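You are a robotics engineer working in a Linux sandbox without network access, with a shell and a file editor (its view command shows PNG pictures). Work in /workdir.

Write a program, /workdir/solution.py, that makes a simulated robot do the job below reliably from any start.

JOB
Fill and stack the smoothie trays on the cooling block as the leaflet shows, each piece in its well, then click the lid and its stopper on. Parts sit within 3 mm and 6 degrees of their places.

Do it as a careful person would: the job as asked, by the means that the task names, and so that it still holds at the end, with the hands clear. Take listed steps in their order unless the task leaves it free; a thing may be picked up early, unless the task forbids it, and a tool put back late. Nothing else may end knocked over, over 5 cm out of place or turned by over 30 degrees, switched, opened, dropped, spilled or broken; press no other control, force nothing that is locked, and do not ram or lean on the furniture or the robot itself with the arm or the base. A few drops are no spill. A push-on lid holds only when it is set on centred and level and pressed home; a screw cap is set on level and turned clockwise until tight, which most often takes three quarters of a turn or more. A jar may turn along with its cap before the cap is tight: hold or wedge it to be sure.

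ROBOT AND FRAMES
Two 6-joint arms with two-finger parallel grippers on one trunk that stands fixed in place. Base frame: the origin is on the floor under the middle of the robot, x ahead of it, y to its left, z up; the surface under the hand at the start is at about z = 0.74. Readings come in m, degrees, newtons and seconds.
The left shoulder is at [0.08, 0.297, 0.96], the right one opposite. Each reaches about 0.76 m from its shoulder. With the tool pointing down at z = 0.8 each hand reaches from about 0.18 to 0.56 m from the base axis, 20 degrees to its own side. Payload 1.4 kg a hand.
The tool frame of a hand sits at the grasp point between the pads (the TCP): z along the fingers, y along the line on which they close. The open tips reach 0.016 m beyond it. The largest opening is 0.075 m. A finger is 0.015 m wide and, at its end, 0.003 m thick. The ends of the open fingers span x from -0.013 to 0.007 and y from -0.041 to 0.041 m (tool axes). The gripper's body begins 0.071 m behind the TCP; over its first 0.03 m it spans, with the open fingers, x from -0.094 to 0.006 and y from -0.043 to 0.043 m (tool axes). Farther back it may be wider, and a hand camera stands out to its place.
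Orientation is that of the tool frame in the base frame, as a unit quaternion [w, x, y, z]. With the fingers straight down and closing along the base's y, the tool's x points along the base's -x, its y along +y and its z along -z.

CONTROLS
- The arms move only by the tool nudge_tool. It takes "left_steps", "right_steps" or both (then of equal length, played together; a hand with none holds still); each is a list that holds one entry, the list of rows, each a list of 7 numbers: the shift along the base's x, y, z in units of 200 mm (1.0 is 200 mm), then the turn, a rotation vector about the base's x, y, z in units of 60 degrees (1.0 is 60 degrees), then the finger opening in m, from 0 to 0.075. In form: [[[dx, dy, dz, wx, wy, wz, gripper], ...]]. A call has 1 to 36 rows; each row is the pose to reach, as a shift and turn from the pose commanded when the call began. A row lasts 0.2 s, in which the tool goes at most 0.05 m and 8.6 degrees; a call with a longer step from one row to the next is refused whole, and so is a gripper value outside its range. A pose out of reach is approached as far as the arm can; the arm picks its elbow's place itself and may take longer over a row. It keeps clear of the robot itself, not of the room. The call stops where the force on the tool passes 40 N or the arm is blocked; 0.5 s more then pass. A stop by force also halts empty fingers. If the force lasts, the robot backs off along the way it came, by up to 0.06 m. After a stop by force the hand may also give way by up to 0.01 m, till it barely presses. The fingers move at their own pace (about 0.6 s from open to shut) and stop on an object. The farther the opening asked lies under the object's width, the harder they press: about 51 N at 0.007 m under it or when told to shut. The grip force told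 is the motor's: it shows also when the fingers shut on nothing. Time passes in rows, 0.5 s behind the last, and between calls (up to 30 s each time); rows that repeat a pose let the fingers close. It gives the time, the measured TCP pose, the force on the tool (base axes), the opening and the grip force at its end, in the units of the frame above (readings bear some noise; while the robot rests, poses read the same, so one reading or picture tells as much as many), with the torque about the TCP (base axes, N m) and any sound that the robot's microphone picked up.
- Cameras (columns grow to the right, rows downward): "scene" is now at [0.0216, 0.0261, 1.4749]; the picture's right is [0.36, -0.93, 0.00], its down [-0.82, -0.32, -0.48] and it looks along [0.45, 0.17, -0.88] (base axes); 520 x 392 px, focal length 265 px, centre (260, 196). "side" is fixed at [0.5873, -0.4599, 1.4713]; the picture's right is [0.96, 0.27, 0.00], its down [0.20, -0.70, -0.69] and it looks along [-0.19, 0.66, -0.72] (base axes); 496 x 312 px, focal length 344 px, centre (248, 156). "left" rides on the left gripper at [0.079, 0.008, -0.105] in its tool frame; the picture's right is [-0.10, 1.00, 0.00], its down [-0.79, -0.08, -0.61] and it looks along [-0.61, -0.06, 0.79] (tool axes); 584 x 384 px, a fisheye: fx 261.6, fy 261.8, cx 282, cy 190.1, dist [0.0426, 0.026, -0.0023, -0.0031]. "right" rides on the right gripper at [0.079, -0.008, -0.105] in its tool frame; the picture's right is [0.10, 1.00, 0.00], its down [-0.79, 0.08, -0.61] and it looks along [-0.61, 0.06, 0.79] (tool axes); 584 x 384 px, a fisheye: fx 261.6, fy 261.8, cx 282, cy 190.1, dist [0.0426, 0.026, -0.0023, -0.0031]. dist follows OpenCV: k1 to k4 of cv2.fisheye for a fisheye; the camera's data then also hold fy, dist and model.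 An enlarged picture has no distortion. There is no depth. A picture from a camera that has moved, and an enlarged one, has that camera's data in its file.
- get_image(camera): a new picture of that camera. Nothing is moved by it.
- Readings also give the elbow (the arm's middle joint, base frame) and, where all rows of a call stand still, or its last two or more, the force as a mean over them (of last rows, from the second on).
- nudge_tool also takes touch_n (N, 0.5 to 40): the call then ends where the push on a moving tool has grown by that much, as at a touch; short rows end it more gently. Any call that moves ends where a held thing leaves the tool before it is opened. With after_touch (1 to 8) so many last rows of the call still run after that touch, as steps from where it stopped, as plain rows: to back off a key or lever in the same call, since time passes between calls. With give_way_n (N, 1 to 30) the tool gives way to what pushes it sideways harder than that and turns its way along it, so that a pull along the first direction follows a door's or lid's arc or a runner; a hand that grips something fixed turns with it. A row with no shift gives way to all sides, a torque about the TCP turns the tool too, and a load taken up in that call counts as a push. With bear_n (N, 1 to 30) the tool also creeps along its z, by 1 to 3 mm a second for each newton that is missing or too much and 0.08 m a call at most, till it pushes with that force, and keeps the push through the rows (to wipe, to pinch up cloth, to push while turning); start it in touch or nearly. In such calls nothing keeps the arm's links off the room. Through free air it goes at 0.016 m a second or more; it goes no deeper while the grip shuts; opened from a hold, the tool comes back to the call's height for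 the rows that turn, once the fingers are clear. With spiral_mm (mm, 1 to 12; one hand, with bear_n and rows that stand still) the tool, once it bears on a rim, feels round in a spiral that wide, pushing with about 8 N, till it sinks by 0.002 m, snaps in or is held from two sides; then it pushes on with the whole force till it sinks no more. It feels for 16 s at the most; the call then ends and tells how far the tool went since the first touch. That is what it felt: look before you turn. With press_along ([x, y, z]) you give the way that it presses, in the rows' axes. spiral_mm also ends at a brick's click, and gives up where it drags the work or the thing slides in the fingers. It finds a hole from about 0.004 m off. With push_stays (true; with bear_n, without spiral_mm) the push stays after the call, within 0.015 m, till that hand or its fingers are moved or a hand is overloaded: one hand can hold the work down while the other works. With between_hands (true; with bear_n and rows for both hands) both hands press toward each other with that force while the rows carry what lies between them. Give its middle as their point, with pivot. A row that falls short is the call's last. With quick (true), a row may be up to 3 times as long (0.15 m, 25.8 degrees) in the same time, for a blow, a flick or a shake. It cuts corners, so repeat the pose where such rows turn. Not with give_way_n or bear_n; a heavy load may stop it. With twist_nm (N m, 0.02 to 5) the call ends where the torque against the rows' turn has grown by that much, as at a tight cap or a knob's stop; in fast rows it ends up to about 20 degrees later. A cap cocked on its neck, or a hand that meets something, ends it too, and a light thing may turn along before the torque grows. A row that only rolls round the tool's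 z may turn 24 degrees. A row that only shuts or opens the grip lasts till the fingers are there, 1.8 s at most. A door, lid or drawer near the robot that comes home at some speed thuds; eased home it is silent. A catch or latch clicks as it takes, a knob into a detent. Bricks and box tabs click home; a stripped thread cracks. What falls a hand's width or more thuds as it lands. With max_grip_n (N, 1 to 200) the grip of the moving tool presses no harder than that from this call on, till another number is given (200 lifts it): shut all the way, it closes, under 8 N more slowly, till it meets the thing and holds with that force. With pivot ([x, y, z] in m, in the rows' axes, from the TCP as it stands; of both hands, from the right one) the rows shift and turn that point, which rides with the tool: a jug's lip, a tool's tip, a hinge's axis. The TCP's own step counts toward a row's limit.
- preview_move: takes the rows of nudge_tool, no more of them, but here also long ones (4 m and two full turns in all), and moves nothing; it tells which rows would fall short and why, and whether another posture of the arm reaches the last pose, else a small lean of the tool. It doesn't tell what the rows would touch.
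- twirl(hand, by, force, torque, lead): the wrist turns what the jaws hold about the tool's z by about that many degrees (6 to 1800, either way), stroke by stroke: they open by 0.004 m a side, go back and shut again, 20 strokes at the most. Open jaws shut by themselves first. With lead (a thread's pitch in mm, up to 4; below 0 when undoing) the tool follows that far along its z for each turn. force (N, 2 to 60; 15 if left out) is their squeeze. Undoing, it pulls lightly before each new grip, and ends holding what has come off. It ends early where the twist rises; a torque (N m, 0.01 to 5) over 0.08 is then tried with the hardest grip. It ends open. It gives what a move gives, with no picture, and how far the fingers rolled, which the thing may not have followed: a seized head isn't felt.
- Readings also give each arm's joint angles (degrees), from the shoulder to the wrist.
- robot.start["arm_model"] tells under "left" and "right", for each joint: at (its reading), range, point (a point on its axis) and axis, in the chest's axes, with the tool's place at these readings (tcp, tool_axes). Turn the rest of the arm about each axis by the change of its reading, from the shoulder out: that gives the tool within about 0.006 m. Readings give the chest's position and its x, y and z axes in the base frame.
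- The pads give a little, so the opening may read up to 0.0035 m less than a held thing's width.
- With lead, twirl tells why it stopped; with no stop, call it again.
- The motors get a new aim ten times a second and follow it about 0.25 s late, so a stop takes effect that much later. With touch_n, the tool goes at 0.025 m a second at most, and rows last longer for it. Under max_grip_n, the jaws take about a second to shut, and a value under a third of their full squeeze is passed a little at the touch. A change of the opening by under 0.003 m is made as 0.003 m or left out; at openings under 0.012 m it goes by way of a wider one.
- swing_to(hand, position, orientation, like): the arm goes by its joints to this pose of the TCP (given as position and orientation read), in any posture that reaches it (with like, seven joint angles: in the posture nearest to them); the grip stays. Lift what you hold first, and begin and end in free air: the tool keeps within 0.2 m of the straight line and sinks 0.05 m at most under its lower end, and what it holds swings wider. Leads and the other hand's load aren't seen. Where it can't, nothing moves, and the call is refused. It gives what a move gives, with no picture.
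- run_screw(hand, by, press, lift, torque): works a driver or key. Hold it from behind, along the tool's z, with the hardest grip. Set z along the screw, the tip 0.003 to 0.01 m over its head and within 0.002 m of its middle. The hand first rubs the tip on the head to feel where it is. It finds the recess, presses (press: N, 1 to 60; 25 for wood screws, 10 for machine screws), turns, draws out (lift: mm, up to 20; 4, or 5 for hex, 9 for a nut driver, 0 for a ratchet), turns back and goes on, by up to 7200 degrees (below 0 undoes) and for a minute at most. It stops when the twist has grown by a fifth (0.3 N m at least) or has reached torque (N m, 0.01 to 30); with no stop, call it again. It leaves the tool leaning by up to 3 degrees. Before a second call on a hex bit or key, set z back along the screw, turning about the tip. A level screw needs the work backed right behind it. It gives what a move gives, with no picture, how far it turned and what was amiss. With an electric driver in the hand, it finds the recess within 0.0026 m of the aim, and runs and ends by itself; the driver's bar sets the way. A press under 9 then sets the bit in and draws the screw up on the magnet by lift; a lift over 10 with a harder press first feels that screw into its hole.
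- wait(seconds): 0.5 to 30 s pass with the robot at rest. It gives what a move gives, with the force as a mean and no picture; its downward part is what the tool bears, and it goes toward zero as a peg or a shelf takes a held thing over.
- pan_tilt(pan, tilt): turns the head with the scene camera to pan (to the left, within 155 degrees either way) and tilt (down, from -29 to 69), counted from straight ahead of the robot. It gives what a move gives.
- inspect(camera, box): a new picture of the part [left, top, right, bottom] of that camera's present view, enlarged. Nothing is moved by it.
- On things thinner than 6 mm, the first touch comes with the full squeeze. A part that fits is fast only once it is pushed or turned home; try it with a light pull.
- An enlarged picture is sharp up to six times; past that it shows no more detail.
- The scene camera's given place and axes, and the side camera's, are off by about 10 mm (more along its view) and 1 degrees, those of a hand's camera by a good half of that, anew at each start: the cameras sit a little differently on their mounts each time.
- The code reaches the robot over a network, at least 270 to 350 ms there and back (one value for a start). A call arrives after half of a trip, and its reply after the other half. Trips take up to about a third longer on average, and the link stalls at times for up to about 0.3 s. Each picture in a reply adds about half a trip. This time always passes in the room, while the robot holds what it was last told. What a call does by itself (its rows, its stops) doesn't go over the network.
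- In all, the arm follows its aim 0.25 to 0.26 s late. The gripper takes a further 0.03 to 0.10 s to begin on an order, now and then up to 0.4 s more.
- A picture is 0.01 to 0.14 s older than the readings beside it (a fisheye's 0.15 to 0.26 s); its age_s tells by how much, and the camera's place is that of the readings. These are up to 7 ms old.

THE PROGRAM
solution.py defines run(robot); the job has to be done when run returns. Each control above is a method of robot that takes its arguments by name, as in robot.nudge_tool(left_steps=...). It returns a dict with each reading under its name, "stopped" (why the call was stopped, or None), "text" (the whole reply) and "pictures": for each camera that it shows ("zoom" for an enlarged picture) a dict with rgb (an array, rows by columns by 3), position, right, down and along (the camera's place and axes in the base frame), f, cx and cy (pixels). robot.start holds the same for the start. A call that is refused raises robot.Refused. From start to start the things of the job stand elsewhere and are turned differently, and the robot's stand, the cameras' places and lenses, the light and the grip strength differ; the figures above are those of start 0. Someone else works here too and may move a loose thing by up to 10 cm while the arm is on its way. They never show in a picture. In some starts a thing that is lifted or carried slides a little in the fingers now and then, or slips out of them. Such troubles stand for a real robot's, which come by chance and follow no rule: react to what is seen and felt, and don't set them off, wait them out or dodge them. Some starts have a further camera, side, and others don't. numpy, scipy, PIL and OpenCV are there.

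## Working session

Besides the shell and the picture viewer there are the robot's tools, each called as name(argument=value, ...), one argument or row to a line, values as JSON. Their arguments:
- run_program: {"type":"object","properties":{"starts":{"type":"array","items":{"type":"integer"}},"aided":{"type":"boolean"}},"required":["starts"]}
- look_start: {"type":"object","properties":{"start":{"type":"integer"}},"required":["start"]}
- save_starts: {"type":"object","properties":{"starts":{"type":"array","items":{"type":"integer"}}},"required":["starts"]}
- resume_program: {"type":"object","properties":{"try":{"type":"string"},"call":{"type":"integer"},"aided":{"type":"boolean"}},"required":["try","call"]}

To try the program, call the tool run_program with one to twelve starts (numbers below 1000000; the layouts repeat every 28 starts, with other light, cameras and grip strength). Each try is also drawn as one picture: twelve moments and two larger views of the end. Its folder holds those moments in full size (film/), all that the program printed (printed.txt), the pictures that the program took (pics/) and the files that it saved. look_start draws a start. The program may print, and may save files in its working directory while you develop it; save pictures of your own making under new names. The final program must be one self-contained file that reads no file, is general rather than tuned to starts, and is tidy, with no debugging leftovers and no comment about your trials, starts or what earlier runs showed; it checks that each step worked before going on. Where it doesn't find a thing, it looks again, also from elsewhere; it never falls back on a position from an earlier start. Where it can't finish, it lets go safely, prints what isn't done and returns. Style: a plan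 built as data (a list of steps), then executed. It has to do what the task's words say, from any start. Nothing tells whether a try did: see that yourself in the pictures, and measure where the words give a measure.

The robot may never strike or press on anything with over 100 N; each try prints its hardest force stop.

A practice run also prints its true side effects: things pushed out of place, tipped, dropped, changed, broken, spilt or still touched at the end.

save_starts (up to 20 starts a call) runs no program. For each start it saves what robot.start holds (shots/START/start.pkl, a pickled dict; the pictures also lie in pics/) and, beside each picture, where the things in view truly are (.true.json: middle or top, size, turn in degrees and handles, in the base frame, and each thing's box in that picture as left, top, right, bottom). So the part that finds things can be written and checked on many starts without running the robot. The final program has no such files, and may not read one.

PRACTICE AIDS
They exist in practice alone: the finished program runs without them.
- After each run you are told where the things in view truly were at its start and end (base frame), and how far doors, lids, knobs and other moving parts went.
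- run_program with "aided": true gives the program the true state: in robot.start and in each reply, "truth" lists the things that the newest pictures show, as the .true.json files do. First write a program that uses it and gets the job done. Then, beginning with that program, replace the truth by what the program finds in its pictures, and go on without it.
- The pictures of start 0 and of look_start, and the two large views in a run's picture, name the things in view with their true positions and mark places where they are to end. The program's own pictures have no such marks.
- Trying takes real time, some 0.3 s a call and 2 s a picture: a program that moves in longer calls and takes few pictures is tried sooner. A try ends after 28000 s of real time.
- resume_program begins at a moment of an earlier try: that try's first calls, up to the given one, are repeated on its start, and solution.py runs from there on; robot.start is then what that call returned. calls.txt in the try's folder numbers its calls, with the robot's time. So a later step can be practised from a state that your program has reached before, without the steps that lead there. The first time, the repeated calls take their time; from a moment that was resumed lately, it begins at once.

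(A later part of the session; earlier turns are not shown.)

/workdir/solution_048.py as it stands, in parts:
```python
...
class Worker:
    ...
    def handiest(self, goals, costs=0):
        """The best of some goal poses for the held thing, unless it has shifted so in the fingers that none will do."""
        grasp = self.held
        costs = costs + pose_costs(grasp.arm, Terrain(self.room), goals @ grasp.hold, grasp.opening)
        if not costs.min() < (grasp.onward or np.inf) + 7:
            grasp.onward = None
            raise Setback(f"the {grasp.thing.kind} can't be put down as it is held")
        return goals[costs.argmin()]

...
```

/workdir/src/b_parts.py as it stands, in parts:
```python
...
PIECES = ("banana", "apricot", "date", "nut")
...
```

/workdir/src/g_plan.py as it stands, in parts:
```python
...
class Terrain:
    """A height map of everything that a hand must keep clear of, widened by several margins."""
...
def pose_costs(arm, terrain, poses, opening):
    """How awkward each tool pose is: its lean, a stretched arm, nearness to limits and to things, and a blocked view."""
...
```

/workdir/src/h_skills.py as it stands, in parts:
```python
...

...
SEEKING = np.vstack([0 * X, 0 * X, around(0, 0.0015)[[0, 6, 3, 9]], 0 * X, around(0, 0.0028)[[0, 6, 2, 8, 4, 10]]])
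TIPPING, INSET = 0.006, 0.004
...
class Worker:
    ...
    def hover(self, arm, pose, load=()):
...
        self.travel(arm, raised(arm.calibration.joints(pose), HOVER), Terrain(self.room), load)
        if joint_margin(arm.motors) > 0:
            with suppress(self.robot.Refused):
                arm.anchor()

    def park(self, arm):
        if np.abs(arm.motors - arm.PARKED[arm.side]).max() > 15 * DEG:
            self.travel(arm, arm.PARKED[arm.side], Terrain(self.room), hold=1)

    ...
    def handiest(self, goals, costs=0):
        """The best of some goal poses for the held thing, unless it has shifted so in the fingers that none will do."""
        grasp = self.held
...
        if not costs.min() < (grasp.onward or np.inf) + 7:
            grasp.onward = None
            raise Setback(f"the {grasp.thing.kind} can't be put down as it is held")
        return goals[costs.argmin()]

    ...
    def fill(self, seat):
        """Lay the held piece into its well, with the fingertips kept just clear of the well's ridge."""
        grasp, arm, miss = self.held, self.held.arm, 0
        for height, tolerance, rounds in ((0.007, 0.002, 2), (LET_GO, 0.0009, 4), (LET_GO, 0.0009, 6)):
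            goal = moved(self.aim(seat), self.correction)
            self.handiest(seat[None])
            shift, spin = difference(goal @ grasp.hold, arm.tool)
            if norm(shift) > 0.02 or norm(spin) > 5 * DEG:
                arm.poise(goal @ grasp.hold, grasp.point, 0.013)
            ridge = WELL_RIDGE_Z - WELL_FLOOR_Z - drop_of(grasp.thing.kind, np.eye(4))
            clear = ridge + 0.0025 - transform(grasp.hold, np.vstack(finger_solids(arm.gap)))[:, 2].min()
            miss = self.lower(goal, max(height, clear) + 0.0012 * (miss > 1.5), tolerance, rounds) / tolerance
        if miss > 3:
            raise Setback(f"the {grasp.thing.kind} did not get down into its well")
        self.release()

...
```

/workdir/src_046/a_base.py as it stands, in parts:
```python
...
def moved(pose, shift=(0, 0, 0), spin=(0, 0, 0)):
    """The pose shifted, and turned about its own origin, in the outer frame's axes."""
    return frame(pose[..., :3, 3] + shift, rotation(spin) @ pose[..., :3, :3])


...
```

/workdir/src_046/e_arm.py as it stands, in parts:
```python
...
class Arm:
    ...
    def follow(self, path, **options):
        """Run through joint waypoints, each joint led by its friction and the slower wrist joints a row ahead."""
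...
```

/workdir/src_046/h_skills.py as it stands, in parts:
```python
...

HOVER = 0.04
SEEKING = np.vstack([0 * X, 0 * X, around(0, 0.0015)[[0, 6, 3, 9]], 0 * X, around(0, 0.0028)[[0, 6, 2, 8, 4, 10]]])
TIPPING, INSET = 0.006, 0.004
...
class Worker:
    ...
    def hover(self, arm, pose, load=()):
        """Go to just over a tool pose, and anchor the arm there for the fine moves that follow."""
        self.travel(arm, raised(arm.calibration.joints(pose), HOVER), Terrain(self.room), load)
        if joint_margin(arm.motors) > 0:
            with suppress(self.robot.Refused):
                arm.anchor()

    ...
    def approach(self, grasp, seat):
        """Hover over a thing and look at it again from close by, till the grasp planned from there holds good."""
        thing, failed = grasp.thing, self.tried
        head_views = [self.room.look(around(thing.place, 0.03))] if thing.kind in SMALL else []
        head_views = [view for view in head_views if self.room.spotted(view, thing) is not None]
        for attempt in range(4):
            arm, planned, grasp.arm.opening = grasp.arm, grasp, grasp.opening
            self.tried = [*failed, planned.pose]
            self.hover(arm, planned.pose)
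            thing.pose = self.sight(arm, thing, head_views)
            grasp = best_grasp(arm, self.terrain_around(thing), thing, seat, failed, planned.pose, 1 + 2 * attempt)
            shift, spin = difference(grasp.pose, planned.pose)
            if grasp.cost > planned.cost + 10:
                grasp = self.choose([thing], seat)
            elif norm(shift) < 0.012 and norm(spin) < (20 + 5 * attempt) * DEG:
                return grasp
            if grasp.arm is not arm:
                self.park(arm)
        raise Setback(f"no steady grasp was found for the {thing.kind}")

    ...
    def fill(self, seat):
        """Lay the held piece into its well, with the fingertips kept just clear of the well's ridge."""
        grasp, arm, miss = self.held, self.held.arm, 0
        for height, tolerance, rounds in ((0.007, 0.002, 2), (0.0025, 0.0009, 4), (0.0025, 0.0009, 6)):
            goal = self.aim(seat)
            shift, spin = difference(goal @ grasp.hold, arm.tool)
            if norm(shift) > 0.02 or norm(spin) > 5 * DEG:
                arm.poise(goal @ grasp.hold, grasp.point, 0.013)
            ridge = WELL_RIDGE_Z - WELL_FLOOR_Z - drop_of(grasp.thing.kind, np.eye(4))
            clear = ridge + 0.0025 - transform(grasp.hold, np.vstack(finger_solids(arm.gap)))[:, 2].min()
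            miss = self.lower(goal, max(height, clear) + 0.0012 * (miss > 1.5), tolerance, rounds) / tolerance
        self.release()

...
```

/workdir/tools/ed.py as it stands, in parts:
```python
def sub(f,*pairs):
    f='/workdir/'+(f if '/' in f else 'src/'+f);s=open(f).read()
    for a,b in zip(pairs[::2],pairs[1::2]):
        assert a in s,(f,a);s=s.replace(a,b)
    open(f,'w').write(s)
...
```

```bash
cd /workdir; cat src/g_plan.py; cat tools/ed.py
```

```text
# ---------------------------------------------------------------- keeping clear and choosing grips

def hand_points(opening):
    """Points on the fingers, palm, camera and wrist, in the tool frame."""
    rails = [[(row[x], side * (opening / 2 + row[y]), row[0]) for row in FINGER]
             for x, y, side in product((1, 2), (3, 4), (1, -1))]
    heights = np.array([0.016, 0.012, 0.007, 0.002, -0.004, -0.01, -0.017, -0.025, -0.034, -0.044, -0.051, -0.058])
    fingers = np.array([[np.interp(-heights, -FINGER[:, 0], column) for column in np.transpose(rail)] for rail in rails])
    fingers = np.concatenate([fingers, (fingers[2:4] + fingers[6:8]) / 2]).transpose(0, 2, 1).reshape(-1, 3)
    palm = list(product(np.linspace(-0.097, 0.01, 6), np.linspace(-0.05, 0.05, 5), [-0.053]))
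    wrist = lathe([(0.032, -0.11), (0.035, -0.16), (0.05, -0.2)], 8) - TCP_ASIDE * X
    return np.vstack([fingers, palm, PALM, HAND_CAMERA, wrist, [(0.035, 0, -0.11)]])


class Terrain:
    """A height map of everything that a hand must keep clear of, widened by several margins."""

    CELL, CORNER, CELLS = 0.0015, np.array([0.1, -0.55]), (560, 960)
    PENALTIES = {0.0015: 30, 0.003: 2.5, 0.006: 0.8, 0.012: 0.25}

    def __init__(self, room, without=None):
        self.heights, self.eye, self.relays = np.full(self.CELLS, TABLE_Z, np.float32), room.eye[:3, 3], room.relays
        solids = [PLATE, transform(room.board, rectangle(BOARD_HALF, 0.011, 0)[0])]
        solids += [strip + room.board[:3, 3] for strip in LEAFLET]
        solids += [transform(thing.pose, solid) for thing in room.things if thing is not without for solid in BODIES[thing.kind]]
        for solid in sorted(solids, key=lambda solid: solid[:, 2].max()):
            outline = np.round((solid[:, :2] - self.CORNER) / self.CELL)[:, ::-1].astype(np.int32)
            cv2.fillConvexPoly(self.heights, cv2.convexHull(outline), float(max(solid[:, 2].max(), TABLE_Z)))
        self.widened = []
        for margin in self.PENALTIES:
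            cells = round(margin / self.CELL)
            disc = norm(np.mgrid[-cells:cells + 1, -cells:cells + 1], axis=0) < cells - 0.2
            self.widened.append(cv2.dilate(self.heights, disc.astype(np.uint8)).ravel())

    def cells(self, points):
        cells = ((points[..., :2] - self.CORNER) / self.CELL + 0.5).astype(int).clip(0, np.subtract(self.CELLS, 1))
        return cells @ [self.CELLS[1], 1]

    def crowding(self, poses, points):
        """A penalty for each pose that grows as the points come near things."""
        points = transform(poses, points)
        cells = self.cells(points)
        depths = [(heights[cells] - points[..., 2]).max(-1) for heights in self.widened]
        return sum(penalty * np.clip((depth + 0.002) / 0.003, 0, 1) for penalty, depth in zip(self.PENALTIES.values(), depths))

    def free_spots(self, spots, radius):
        """Those of some places that the head sees and around which the table or the board is bare, at that height."""
        cells = self.cells(spots[:, None] + np.vstack([around(0, reach) for reach in np.linspace(0, radius, 4)]))
        low, high = self.heights.ravel()[cells].min(1), self.widened[-1][cells].max(1)
        spots = np.c_[spots[:, :2], high][(high < low + 0.001) & (high < BOARD_Z + 0.001)]
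        rays = spots + np.multiply.outer(np.linspace(0.01, 0.25, 25), self.eye - spots) + around(0, 0.012)[::3, None, None]
        return spots[(self.widened[-1][self.cells(rays)] < rays[..., 2]).all((0, 1))]

    def lift_needed(self, poses, points):
        points = transform(poses, points)
        return (self.widened[-1][self.cells(points)] - points[..., 2]).max(-1)


Grip = namedtuple("Grip", "width opening force point")
GRIPS = {
    "banana": Grip(0.0302, 0.012, None, 0.0115 * Z),
    "apricot": Grip(0.031, 0.011, 4.0, 0.012 * Z),
    "date": Grip(0.0199, 0.012, None, 0.012 * Z),
    "nut": Grip(0.020, 0.011, 4.0, 0.012 * Z),
    "stopper": Grip(0.014, 0.016, 45, 0.011 * Z),
    "lid": Grip(2 * KNOB_RADIUS, 0.016, 45, 0.0105 * Z),
    **dict.fromkeys(TRAYS, Grip(WALL, 0.019, 45, 0.006 * Z)),
}
LONG_WIDTH, FLANGE_WIDTH, OVER_RIDGE = 0.040, 0.022, 0.0025
STEEP, STEEPEST = 43 * DEG, 54 * DEG
LEAN_RANGE = (-26 * DEG, 40 * DEG)
RELAY_COST, CRAMPED_COST, BLOCKED_COST = 5.0, 16.0, 25.0
PRESSED = ("lid", "stopper")
HARD_TO_SEE_ON = {"banana": BOARD_Z, "nut": BOARD_Z, "lid": TABLE_Z}


def upright_lean(held):
    """How far the tool leans, camera side down, when a thing that it holds so is upright."""
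    return np.arctan2(-held[:, 2, 0], -held[:, 2, 2])


def holds(thing, aside, over):
    """Ways to hold a thing from above: tool poses in its frame, the widths gripped and how much each is disliked."""
    kind, width = thing.kind, GRIPS[thing.kind].width
    if kind in TRAYS:
        spots = [(level((along, side * (RIM_HALF[1] - WALL / 2), -0.009)), width, 250 * along ** 2)
                 for side in (1, -1) for along in (-0.06, -0.03, 0, 0.03, 0.06)]
        spots += [(level((side * (RIM_HALF[0] - WALL / 2), along, -0.009), np.pi / 2), width, 0.5 + 250 * along ** 2)
                  for side in (1, -1) for along in (-0.03, 0, 0.03)]
    elif kind in ROUND or kind == "lid":
        rings = {"stopper": [(0.0125, width, 0), (0.002, FLANGE_WIDTH, 4)], "lid": [(0.009, width, 0)]}.get(kind, [(0, width, 0)])
        spots = [(level(height * Z, yaw), *ring) for height, *ring in rings for yaw in np.arange(0, 180, 15) * DEG]
        spots += [(frame(SHAPES[kind].middle, thing.pose[:3, :3].T) @ turn(Z, yaw), FLANGE_WIDTH, 9)
                  for yaw in np.arange(0, 180, 15) * DEG if kind == "stopper" and tilt_of(thing.pose) > TOPPLED / 2]
    else:
        spots = [(np.eye(4), width, 0)] + [(turn(thing.pose[2, :3], yaw * DEG) @ turn(Z, np.pi / 2), LONG_WIDTH, 0.7 + abs(yaw) / 7)
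                                           for yaw in (0, -15, 15, -25, 25)]
        spots += [(turn(X, way * roll * DEG), across, dislike) for way in (1, -1) if tilt_of(thing.pose) > TOPPLED / 2
                  for roll, across, dislike in ((30, 0.018, 3), (60, 0.017, 1), (120, 0.017, 1))]
    skews = np.array([0, -10, 10, -20, 20, -28, 28] if kind in TRAYS else [0, -8, 8] if kind in PIECES else [0]) * DEG
    index, half_turn, skew, lean = np.array(list(product(range(len(spots)), (0, np.pi), skews, np.arange(0, 360, 7.5) * DEG))).T
    places, widths, dislikes = (np.array(column)[index.astype(int)] for column in zip(*spots))
    axes = places @ turn(Z, half_turn)
    taken, held = (axes @ turn(X, angle) @ turn(Y, np.pi - lean) for angle in (skew, skew * (kind not in TRAYS)))
    up = (thing.pose @ taken)[:, 2]
    offset = frame(-GRIPS[kind].point + 0.004 * up[:, :1] * X - np.abs(up[:, 1:2]) * widths[:, None] * 0.3 * Z)
    if kind in PIECES and thing.place[2] > USUAL_TOP["block"] or kind == "stopper" and tilt_of(thing.pose) > TOPPLED:
        over = OVER_RIDGE + over / 2
    offset = offset @ frame(aside * X + over * up[:, :3])
    keep = -up[:, 2] > np.cos(STEEPEST)
    if kind == "stopper":
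        keep &= (widths == FLANGE_WIDTH) | (np.abs(upright_lean(held) - 20 * DEG) < 78 * DEG)
    dislikes = dislikes + (skew != 0) * 1.0 + 5 * np.abs(skew) + 5 * (-up[:, 2] < np.cos(STEEP))
    return (taken @ offset)[keep], (held @ offset)[keep], widths[keep], dislikes[keep]


def pose_costs(arm, terrain, poses, opening):
    """How awkward each tool pose is: its lean, a stretched arm, nearness to limits and to things, and a blocked view."""
    joints = arm.calibration.joints(poses)
    margin = joint_margin(joints)
    costs = np.where(margin > 0, (tilt_of(poses) / (30 * DEG)) ** 2 + 3 * np.exp(-margin.clip(0) / (5 * DEG)), np.inf)
    sight = np.linspace(0.5 * TIPS, arm.calibration.mount[:3, 3], 12)[4:]
    reachable = np.isfinite(costs)
    _, first, back = np.unique(poses[reachable].round(4) + 0.0, axis=0, return_index=True, return_inverse=True)
    crowding = [terrain.crowding(batch, hand_points(opening)) + 0.25 * terrain.crowding(batch, sight)
                for batch in np.array_split(poses[reachable][first], len(first) // 500 + 1)]
    costs[reachable] += np.concatenate(crowding)[back.ravel()]
    as_read = transform(arm.calibration.base @ forward(joints[reachable]), np.vstack([PALM, HAND_CAMERA]))
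    off_plate = (as_read[..., ::2] - [PLATE_EDGE, PLATE_TOP]).max(-1).min(-1)
    costs[reachable] += BLOCKED_COST * ((0.024 - off_plate).clip(0) / 0.016) ** 2
    costs += 0.05 * joints[..., ROLL] ** 2 + 3.5 * np.exp((LOWEST - joints)[..., ELBOW] / (16 * DEG))
    costs += np.exp((joints - HIGHEST)[..., WRIST].clip(max=0) / (10 * DEG))
    return np.where(costs < BLOCKED_COST, costs, np.inf)


def turned_copies(kind, pose):
    """The poses in which a part looks the same."""
    return pose @ turn(Z, np.arange(0, 360, 15 if kind in ROUND else 180) * DEG)


@dataclass(eq=False)
class Grasp:
    """pose: the tool's as it takes the thing; hold: the same in the thing's frame; onward: its cost at the seat, if it is to go there."""
    cost: float
    arm: Arm
    thing: Thing
    pose: np.ndarray
    hold: np.ndarray
    width: float
    onward: float | None
    tries: int = 0

    @property
    def point(self):
        """Where the thing's origin is in the tool frame."""
        return inv(self.hold)[:3, 3]

    @property
    def opening(self):
        return self.width + GRIPS[self.thing.kind].opening

    @property
    def load(self):
        return transform(inv(self.hold), np.vstack(BODIES[self.thing.kind]))


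def best_hold(shift, arm, terrain, thing, seat, failed, near=None, loyalty=1):
    """The best way for an arm to take a thing: for carrying it to its seat if that can be, else for setting it down."""
    taken, held, widths, costs = holds(thing, *shift)
    poses, onward = thing.pose @ taken, np.full(len(taken), np.inf)
    for width in set(widths):
        rows = widths == width
        costs[rows] += pose_costs(arm, terrain, poses[rows], width + GRIPS[thing.kind].opening)
        rows &= costs < costs.min() + 12
        if rows.any() and seat is not None and not (thing.kind in PIECES and tilt_of(thing.pose) > TOPPLED):
            goals = turned_copies(thing.kind, seat) @ held[rows, None]
            onward[rows] = 1.5 * pose_costs(arm, terrain, goals, width + GRIPS[thing.kind].opening).min(1)
    relayed = any(norm(place - thing.place) < 0.03 for place, _ in terrain.relays)
    onward += (thing.kind in PRESSED) * (tilt_of(held) / (24 * DEG)) ** 4
    onward += np.select([widths == FLANGE_WIDTH, widths == LONG_WIDTH], [np.inf, 8 if relayed else np.inf])
    for pose in failed:
        shifts, spins = difference(poses, pose)
        costs += 1.5 * (norm(shifts, axis=1) < 0.02) * np.exp(-(norm(spins, axis=1) / (30 * DEG)) ** 2)
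    if near is not None:
        shifts, spins = difference(poses, near)
        costs += loyalty * (np.tanh(norm(shifts, axis=1) / 0.1) + np.tanh(norm(spins, axis=1) / (20 * DEG)))
    upright = upright_lean(held)
    relay = RELAY_COST + np.minimum(7 * np.abs(upright - upright.clip(*LEAN_RANGE)) + 12 * np.abs(held[:, 2, 1]), 11)
    passed_on = arm.side == "left" or relayed
    relay += np.inf if thing.kind in TRAYS else 2 * RELAY_COST * (passed_on and tilt_of(thing.pose) < 10 * DEG)
    best = np.argmin(costs + np.minimum(onward, relay))
    return Grasp(costs[best] + min(onward[best], relay[best]), arm, thing, poses[best], held[best], widths[best],
                 onward[best] if onward[best] < relay[best] else None)


def best_grasp(arm, terrain, thing, *terms):
    """The best grasp by a thing's middle or, where there is no room for that, a little beside or above it."""
    grasps = [best_hold((0, 0), arm, terrain, thing, *terms)]
    if thing.kind in SMALL and grasps[0].cost > CRAMPED_COST:
        for shift in ((0, 0.003), (0.0035, 0), (-0.0035, 0), (0.0035, 0.003), (-0.0035, 0.003)):
            grasps.append(best_hold(shift, arm, terrain, thing, *terms))
            grasps[-1].cost += 1000 * norm(shift)
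    return min(grasps, key=lambda grasp: grasp.cost)


def relay_poses(grasp, room):
    """Poses in which a part can be set down for the left arm, upright or nearer to that, else as it lay; and their costs."""
    kind, up, terrain = grasp.thing.kind, grasp.thing.pose[2, :3], Terrain(room)
    size = SHAPES[kind].radius
    grid = np.array(list(product(np.arange(room.table_edge + 0.06 + size / 2, 0.52, 0.012), np.arange(-0.16, 0.3, 0.012), [0])))
    spots, costs = [], []
    for radius, cramped in ((0.032, 0), (0.02, 1), (0.01, 3)):
        free = terrain.free_spots(grid, radius + size / 2)
        awkward = sum(((norm((free - ARM_BASES[side])[:, :2], axis=1) - 0.43) / 0.08) ** 2 for side in {"left", grasp.arm.side})
        awkward = awkward + 1.5 * (np.abs(free[:, 2] - HARD_TO_SEE_ON.get(kind, 0)) < 0.005)
        awkward = awkward + 2 * np.exp((0.12 + size - norm((free - room.top.place)[:, :2], axis=1)) / 0.04)
        for index in np.argsort(awkward):
            if len(spots) < 5 + 2 * cramped and all(norm(free[index] - spot) > 0.03 for spot in spots):
                spots, costs = [*spots, free[index]], [*costs, awkward[index] + cramped]
    leans = [lean * DEG for lean in (0, 15, 30, 42, 60)[:4 if kind in ROUND else 5] if not lean or up[2] < np.cos((lean + 30) * DEG)]
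    leans += [np.arccos(up[2])] if up[2] < np.cos(15 * DEG) else []
    index, lean, yaw = np.reshape(list(product(range(len(spots)), leans, np.arange(0, 360, 15) * DEG)), (-1, 3)).T
    poses = turn(Z, yaw) @ turn(unit(np.cross(up, Z)), lean)
    poses[:, :3, 3] = np.reshape(spots, (-1, 3))[index.astype(int)] + drop_of(kind, poses)[:, None] * Z
    facing_the_arm = (unit((poses[:, :3, 3] - ARM_BASES["left"])[:, :2]) * poses[:, :2, 2]).sum(1) ** 2
    no_gain = (lean > 0) & (np.cos(lean) < up[2] + 0.01)
    unsteady = np.minimum((lean / (22 if kind in ROUND else 12) / DEG) ** 2, 6) + lean
    in_the_way = np.where(terrain.lift_needed(poses, np.vstack(BODIES[kind])) > 0.003, np.inf, 0)
    costs = np.array(costs)[index.astype(int)] + unsteady + 8 * no_gain + 2 * facing_the_arm + in_the_way
    return np.array([*poses, grasp.thing.pose]), np.r_[costs, BLOCKED_COST]


Step = namedtuple("Step", "action part onto well")


def seat_of(step, base):
    """Where a step's part belongs, for the pose of what it goes onto."""
    return well_seat(base, step.well, step.part) if step.well else base @ frame(RISE.get(step.part, KNOB_HEIGHT) * Z)
def sub(f,*pairs):
    f='/workdir/'+(f if '/' in f else 'src/'+f);s=open(f).read()
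    for a,b in zip(pairs[::2],pairs[1::2]):
        assert a in s,(f,a);s=s.replace(a,b)
    open(f,'w').write(s)
def put(f,name,text,after=None):
    """replace (or insert after `after`) a def/class by name; text='' deletes"""
    import re
    f='/workdir/'+(f if '/' in f else 'src/'+f);L=open(f).read().split('\n')
    def span(name):
        I=[i for i,l in enumerate(L) if re.match(r' *(def|class) '+name+r'[(:]',l)];assert len(I)==1,(name,I);i=I[0];ind=len(L[i])-len(L[i].lstrip());j=i+1
        while j<len(L) and (not L[j].strip() or len(L[j])-len(L[j].lstrip())>ind):j+=1
        while not L[j-1].strip():j-=1
        return i,j,ind
    i,j,ind=span(after or name);new=text.strip('\n').split('\n') if text else []
    if after:L[j:j]=['']*(1 if ind else 2)+new
    else:L[i-(0 if text else 1 if ind else 2):j]=new
    open(f,'w').write('\n'.join(L))
```

```bash
cd /workdir; tools/r <<'E'
from ed import *
sub('h_skills.py',
'''        """Go to just over a tool pose, and anchor the arm there for the fine moves that follow."""
''','''        """With the other arm out of the way, go to just over a tool pose and anchor the arm for the fine moves that follow."""
        self.park(next(other for other in self.arms if other is not arm))
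''',
'''            if grasp.arm is not arm:
                self.park(arm)
''','',
'''        costs = costs + pose_costs(grasp.arm, Terrain(self.room), goals @ grasp.hold, grasp.opening)
''','''        poses = moved(goals @ grasp.hold, LET_GO * (grasp.thing.kind in PIECES) * Z)
        costs = costs + pose_costs(grasp.arm, Terrain(self.room), poses, grasp.opening)
''',
'HOVER = 0.04\n','HOVER, LET_GO = 0.04, 0.0025\n',
'((0.007, 0.002, 2), (0.0025, 0.0009, 4), (0.0025, 0.0009, 6))','((0.007, 0.002, 2), (LET_GO, 0.0009, 4), (LET_GO, 0.0009, 6))')
E
tools/r tools/lint.py; tools/r tools/build.py tools/rec.py tools/dev.py; cat tools/rec.py tools/dev.py; cat tools/grade.py
```

```text
undefined top self
unused {'SIDE'}

import pickle,time,traceback
def _pack(r):
    r=dict(r);r['pictures']={k:{**p,'rgb':cv2.imencode('.png',p['rgb'])[1]} for k,p in r.get('pictures',{}).items()};return r
class Rec:
    def __init__(s,robot):s.r=robot;s.start=robot.start;s.Refused=robot.Refused;s.f=open('calls.pkl','wb');s.n=0;pickle.dump(('start',{},_pack(robot.start)),s.f);Rec.me=s
    def note(s,tag,**k):pickle.dump(('note',tag,k),s.f);s.f.flush()
    def __getattr__(s,n):
        def f(**k):
            r=getattr(s.r,n)(**k);s.n+=1;pickle.dump((n,k,_pack(r)),s.f);s.f.flush();return r
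        return f

# ---- development tracing (never part of the final file)
import sys as _sys
_MD=np.r_[[1e3]*3,[1/DEG]*3]
def _f(v,k=1):return '['+' '.join(f'{x:.{k}f}' for x in np.ravel(v))+']'
def _d(a,b):return _f(np.concatenate(difference(a,b))*_MD)
def _p(p):return f'{_f(p[:3,3]*1e3)} yaw {yaw_of(p)/DEG:.0f} tilt {np.arccos(np.clip(p[2,2],-1,1))/DEG:.1f}'
def say(msg,**k):Rec.me.note('log',msg=msg,cpu=time.process_time(),**k)
def _wrap(cls,name,after=None,before=None):
    f=getattr(cls,name)
    def g(s,*a,**k):
        b=before(s,*a,**k) if before else None
        r=f(s,*a,**k)
        if after:after(s,r,b,*a,**k)
        return r
    setattr(cls,name,g)
_fit=fit;LAST={}
def fit(views,shape,start,*a,**k):
    r=_fit(views,shape,start,*a,**k);who=_sys._getframe(1).f_code.co_name;LAST[who]=(r,start)
    if who in('sight','check_hold','watch_hold','nest','calibrate','sight_hole'):say(f'{who} {shape.colour} sup {r.support:.2f} d {_d(r.pose,start)}',who=who,view=(views[0].pose,views[0].cast),start=start,pose=r.pose,colour=shape.colour,sup=r.support)
    return r
_rp=resting_pose
def resting_pose(views,thing,floors,*a,**k):
    r=_rp(views,thing,floors,*a,**k);say(f'resting {thing.kind} sup {r.support:.2f} {_p(r.pose)} floors {_f(floors,3)}',who='resting',views=[(v.pose,v.cast,v.n) for v in views],start=thing.pose.copy(),pose=r.pose,kind=thing.kind,floors=floors,sup=r.support);return r
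_wrap(Camera,'enlarge',lambda s,r,b,*a:setattr(r,'n',Rec.me.n))
def state(w):
    r=w.room;g=w.held
    return dict(arms=[(a.calibration.values,a.calibration.covariance,a.calibration.mount,a.camera.cast,a.aim,a.links,a.opening) for a in w.arms],room={k:v for k,v in r.__dict__.items() if k in('stacked','board','table_edge','misalignment','head','relays')},cast=r.camera.cast,things=[(t.kind,t.pose,t.support) for t in r.things],clicked=w.clicked,step=w.step and tuple(w.step),held=g and (g.arm.side,g.thing.kind,g.thing.pose,g.pose,g.hold,g.width,g.onward))
def _survey(w,r,b):say('survey '+'/'.join(k[0] for k in w.room.stacked)+' '+' '.join(f'{k[:3]}{len(w.room.all(k))}' for k in BODIES if w.room.all(k)),state=state(w),who='survey',stack_view=w.room.stack_view.n)
_wrap(Worker,'survey',_survey)
_wrap(Worker,'attempt',before=lambda w,plan,todo:say(f'=== {describe(todo[0])}',state=state(w),step=tuple(todo[0])))
def _g(g):return f'{g.arm.side} {g.thing.kind} at {_p(g.thing.pose)} cost {g.cost:.1f} w {g.width} lean {tilt_of(g.pose)/DEG:.0f} on {g.onward and round(g.onward,1)}'
_wrap(Worker,'choose',lambda w,g,b,*a:say('choose '+_g(g)))
_wrap(Worker,'approach',lambda w,g,b,*a:say('approach '+_g(g)))
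_wrap(Worker,'carry',lambda w,r,b,*a:say(f'carried to {_p(r)} lean {tilt_of(r@w.held.hold)/DEG:.0f}',state=state(w),goal=r))
_wrap(Worker,'lower',lambda w,r,b,goal,h,*a,**k:say(f'lowered h {h*1e3:.1f} miss {r*1e3:.1f} off {_d(w.held.arm.tool@inv(w.held.hold),goal)}',state=state(w),goal=goal))
_wrap(Arm,'settle',lambda s,r,b,t,p,tol,*a,**k:say(f'settle {Rec.me.n-b} calls miss {r*1e3:.1f}/{tol*1e3:.1f} off {_d(s.tool@frame(p),t@frame(p))}',who='settle',calls=Rec.me.n-b,miss=r,tol=tol),lambda *a,**k:Rec.me.n)
_wrap(Arm,'shut',lambda s,r,b,*a:say(f'shut gap {s.gap*1e3:.1f} force {s.grip_force}'))
_n=nested
def nested(t,b):r=_n(t,b);say(f'nested {r} {t.kind} d {_d(t.pose,b.pose@frame(RISE[t.kind]*Z))}');return r
_wrap(Arm,'press',lambda s,r,b,*a:say(f'press {s.clicked} calls {Rec.me.n-b}'),lambda *a:Rec.me.n)
def _sits(s,r,b,kind,seat,*a):
    f=LAST.pop('fits',None)
    if f:say(f'sits {kind} {r} sup {f[0].support:.2f} d {_d(f[0].pose,seat)}',who='sits',kind=kind,seat=seat,pose=f[0].pose,sup=f[0].support,ok=r,quiet=1)
_wrap(Room,'sits',_sits)
_print=print
def print(*a):say('PRINT '+' '.join(map(str,a)));LAST['print']=' '.join(map(str,a));LAST['n']=LAST.get('n',0)+1
def restore(robot,d,call):
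    """Rebuild a Worker from the last state note at or before a call of an earlier try."""
    f=open(f'/workdir/runs/{d}/calls.pkl','rb');n=-1;first=None
    while n<=call:
        try:c=pickle.load(f)
        except EOFError:break
        first=first or c[2]
        if c[0]!='note':n+=1
        elif 'state' in c[2]:note=c[2]
    st=note['state'];robot.start=dict(robot.start,pictures={k:{**p,'rgb':cv2.imdecode(p['rgb'],1)} for k,p in first['pictures'].items()})
    w=Worker(robot);w.ready=True;w.step=st.get('step') and Step(*st['step']);w.clicked=st['clicked'];w.room.__dict__.update(st['room']);w.room.camera.cast=st['cast'];w.room.things=[Thing(*t) for t in st['things']]
    for a,v in zip(w.arms,st['arms']):a.calibration.values,a.calibration.covariance,a.calibration.mount,a.camera.cast,a.aim,a.links,a.opening=v;a.anchored=True
    if st['held']:side,kind,tp,*rest=st['held'];w.held=Grasp(0,w.arms[side=='right'],Thing(kind,tp),*rest)
    return w,note
_run=run
def run(robot):
    robot=Rec(robot)
    try:(globals().get('experiment') or _run)(robot)
    except Exception:print(traceback.format_exc()[-900:])
    _print('cpu',round(time.process_time()),'prints',LAST.get('n'),LAST.get('print','')[:70])
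_wrap(Arm,'push',lambda s,r,b,j,p,F:say(f'push {_f(F)} moved {_d(s.tool@frame(p),b@frame(p))}'),lambda s,*a:s.tool)
from lib import *
import re,os
def grade(d,verbose=True):
    C,N=notes(d);M=[(n,k['msg']) for n,k in N if 'msg' in k];seen={};fl={}
    for c in C:
        T=c[2].get('truth') or []
        for t in T:
            if t['size'][0]>.15 or 'stopper' in t['name']:fl[t['name'].split()[0] if 'lid' not in t['name'] else 'lid']=t
        for tr in TRAYS:
            t=[t for t in T if t['name'].startswith(tr.split()[0])]
            if not t:continue
            P=level(t[0]['centre'],t[0]['yaw']*DEG)
            for wl,kind in FILLINGS[tr].items():
                for p in T:
                    l=transform(inv(P),p['centre'])-[*WELLS[wl],-.001 if kind=='banana' else -.003]
                    if kind in p['name'] and norm(l)<.012:seen[tr,wl]=(norm(l)*1e3,abs((p['yaw']-t[0]['yaw']+90)%180-90)*(kind not in ROUND),min(p['tilt'],180-p['tilt']))
    S=np.array(list(seen.values())).reshape(-1,3);last=[c[2] for c in C if 'time_s' in c[2]][-1]
    ch=['cooling','yellow','green','pink','lid','vent'];rel=' '.join(''.join(f'{v:+.0f}' for v in (np.subtract(fl[b]['centre'],fl[a]['centre'])*1e3-[0,0,z])) for a,b,z in zip(ch,ch[1:],(28,31,31,25,16)) if a in fl and b in fl)
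    V={}
    for n,k in N:
        if k.get('who')=='sits':V[tuple((k['seat'][:3,3]/.02).round())]=dif(k['pose'],k['seat'])*[1,1,1,0,0,k['kind'] not in ROUND]
    V=np.array(list(V.values())).reshape(-1,6)
    print(f"{d} calls {len(C)} t {last['time_s']:.0f} snaps {sum('snap' in str(c[2].get('heard')) for c in C)} thuds {[n for n,c in enumerate(C) if 'thud' in str(c[2].get('heard'))]}"+(f" | true {len(S)} off {np.median(S[:,0]):.1f}/{S[:,0].max():.1f} yaw {S[:,1].max():.0f} tilt {S[:,2].max():.0f} | {rel}" if len(S) else '')+(f" | seen {norm(V[:,:3],axis=1).max():.1f}mm {abs(V[:,5]).max():.1f}deg" if len(V) else ''))
    P=[(n,m[6:]) for n,m in M if m.startswith('PRINT')];D={}
    for n,m in P:
        m=re.sub(r'the (left|right) arm did not get there: (stopped in row \d+ )?|; the commanded pose.*|the | tray| in the| yaw.*|\.\d\b','',m)
        if 'harness' in m or 'All steps' in m:continue
        m=m[:80] if 'Traceback' not in m and 'File' not in m else m[-400:]
        D.setdefault(m,[]).append(n)
    if verbose:
        for m,v in D.items():print('   ',v[0],m,f'x{len(v)}..{v[-1]}' if len(v)>1 else '')
if __name__=='__main__':
    for r in sys.argv[1:]:
        for d in sorted(glob.glob(f'runs/{r}*'),key=lambda s:int(s.split('start')[1])):os.system(f'rm -rf {d}/pics');grade(d[5:])
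```

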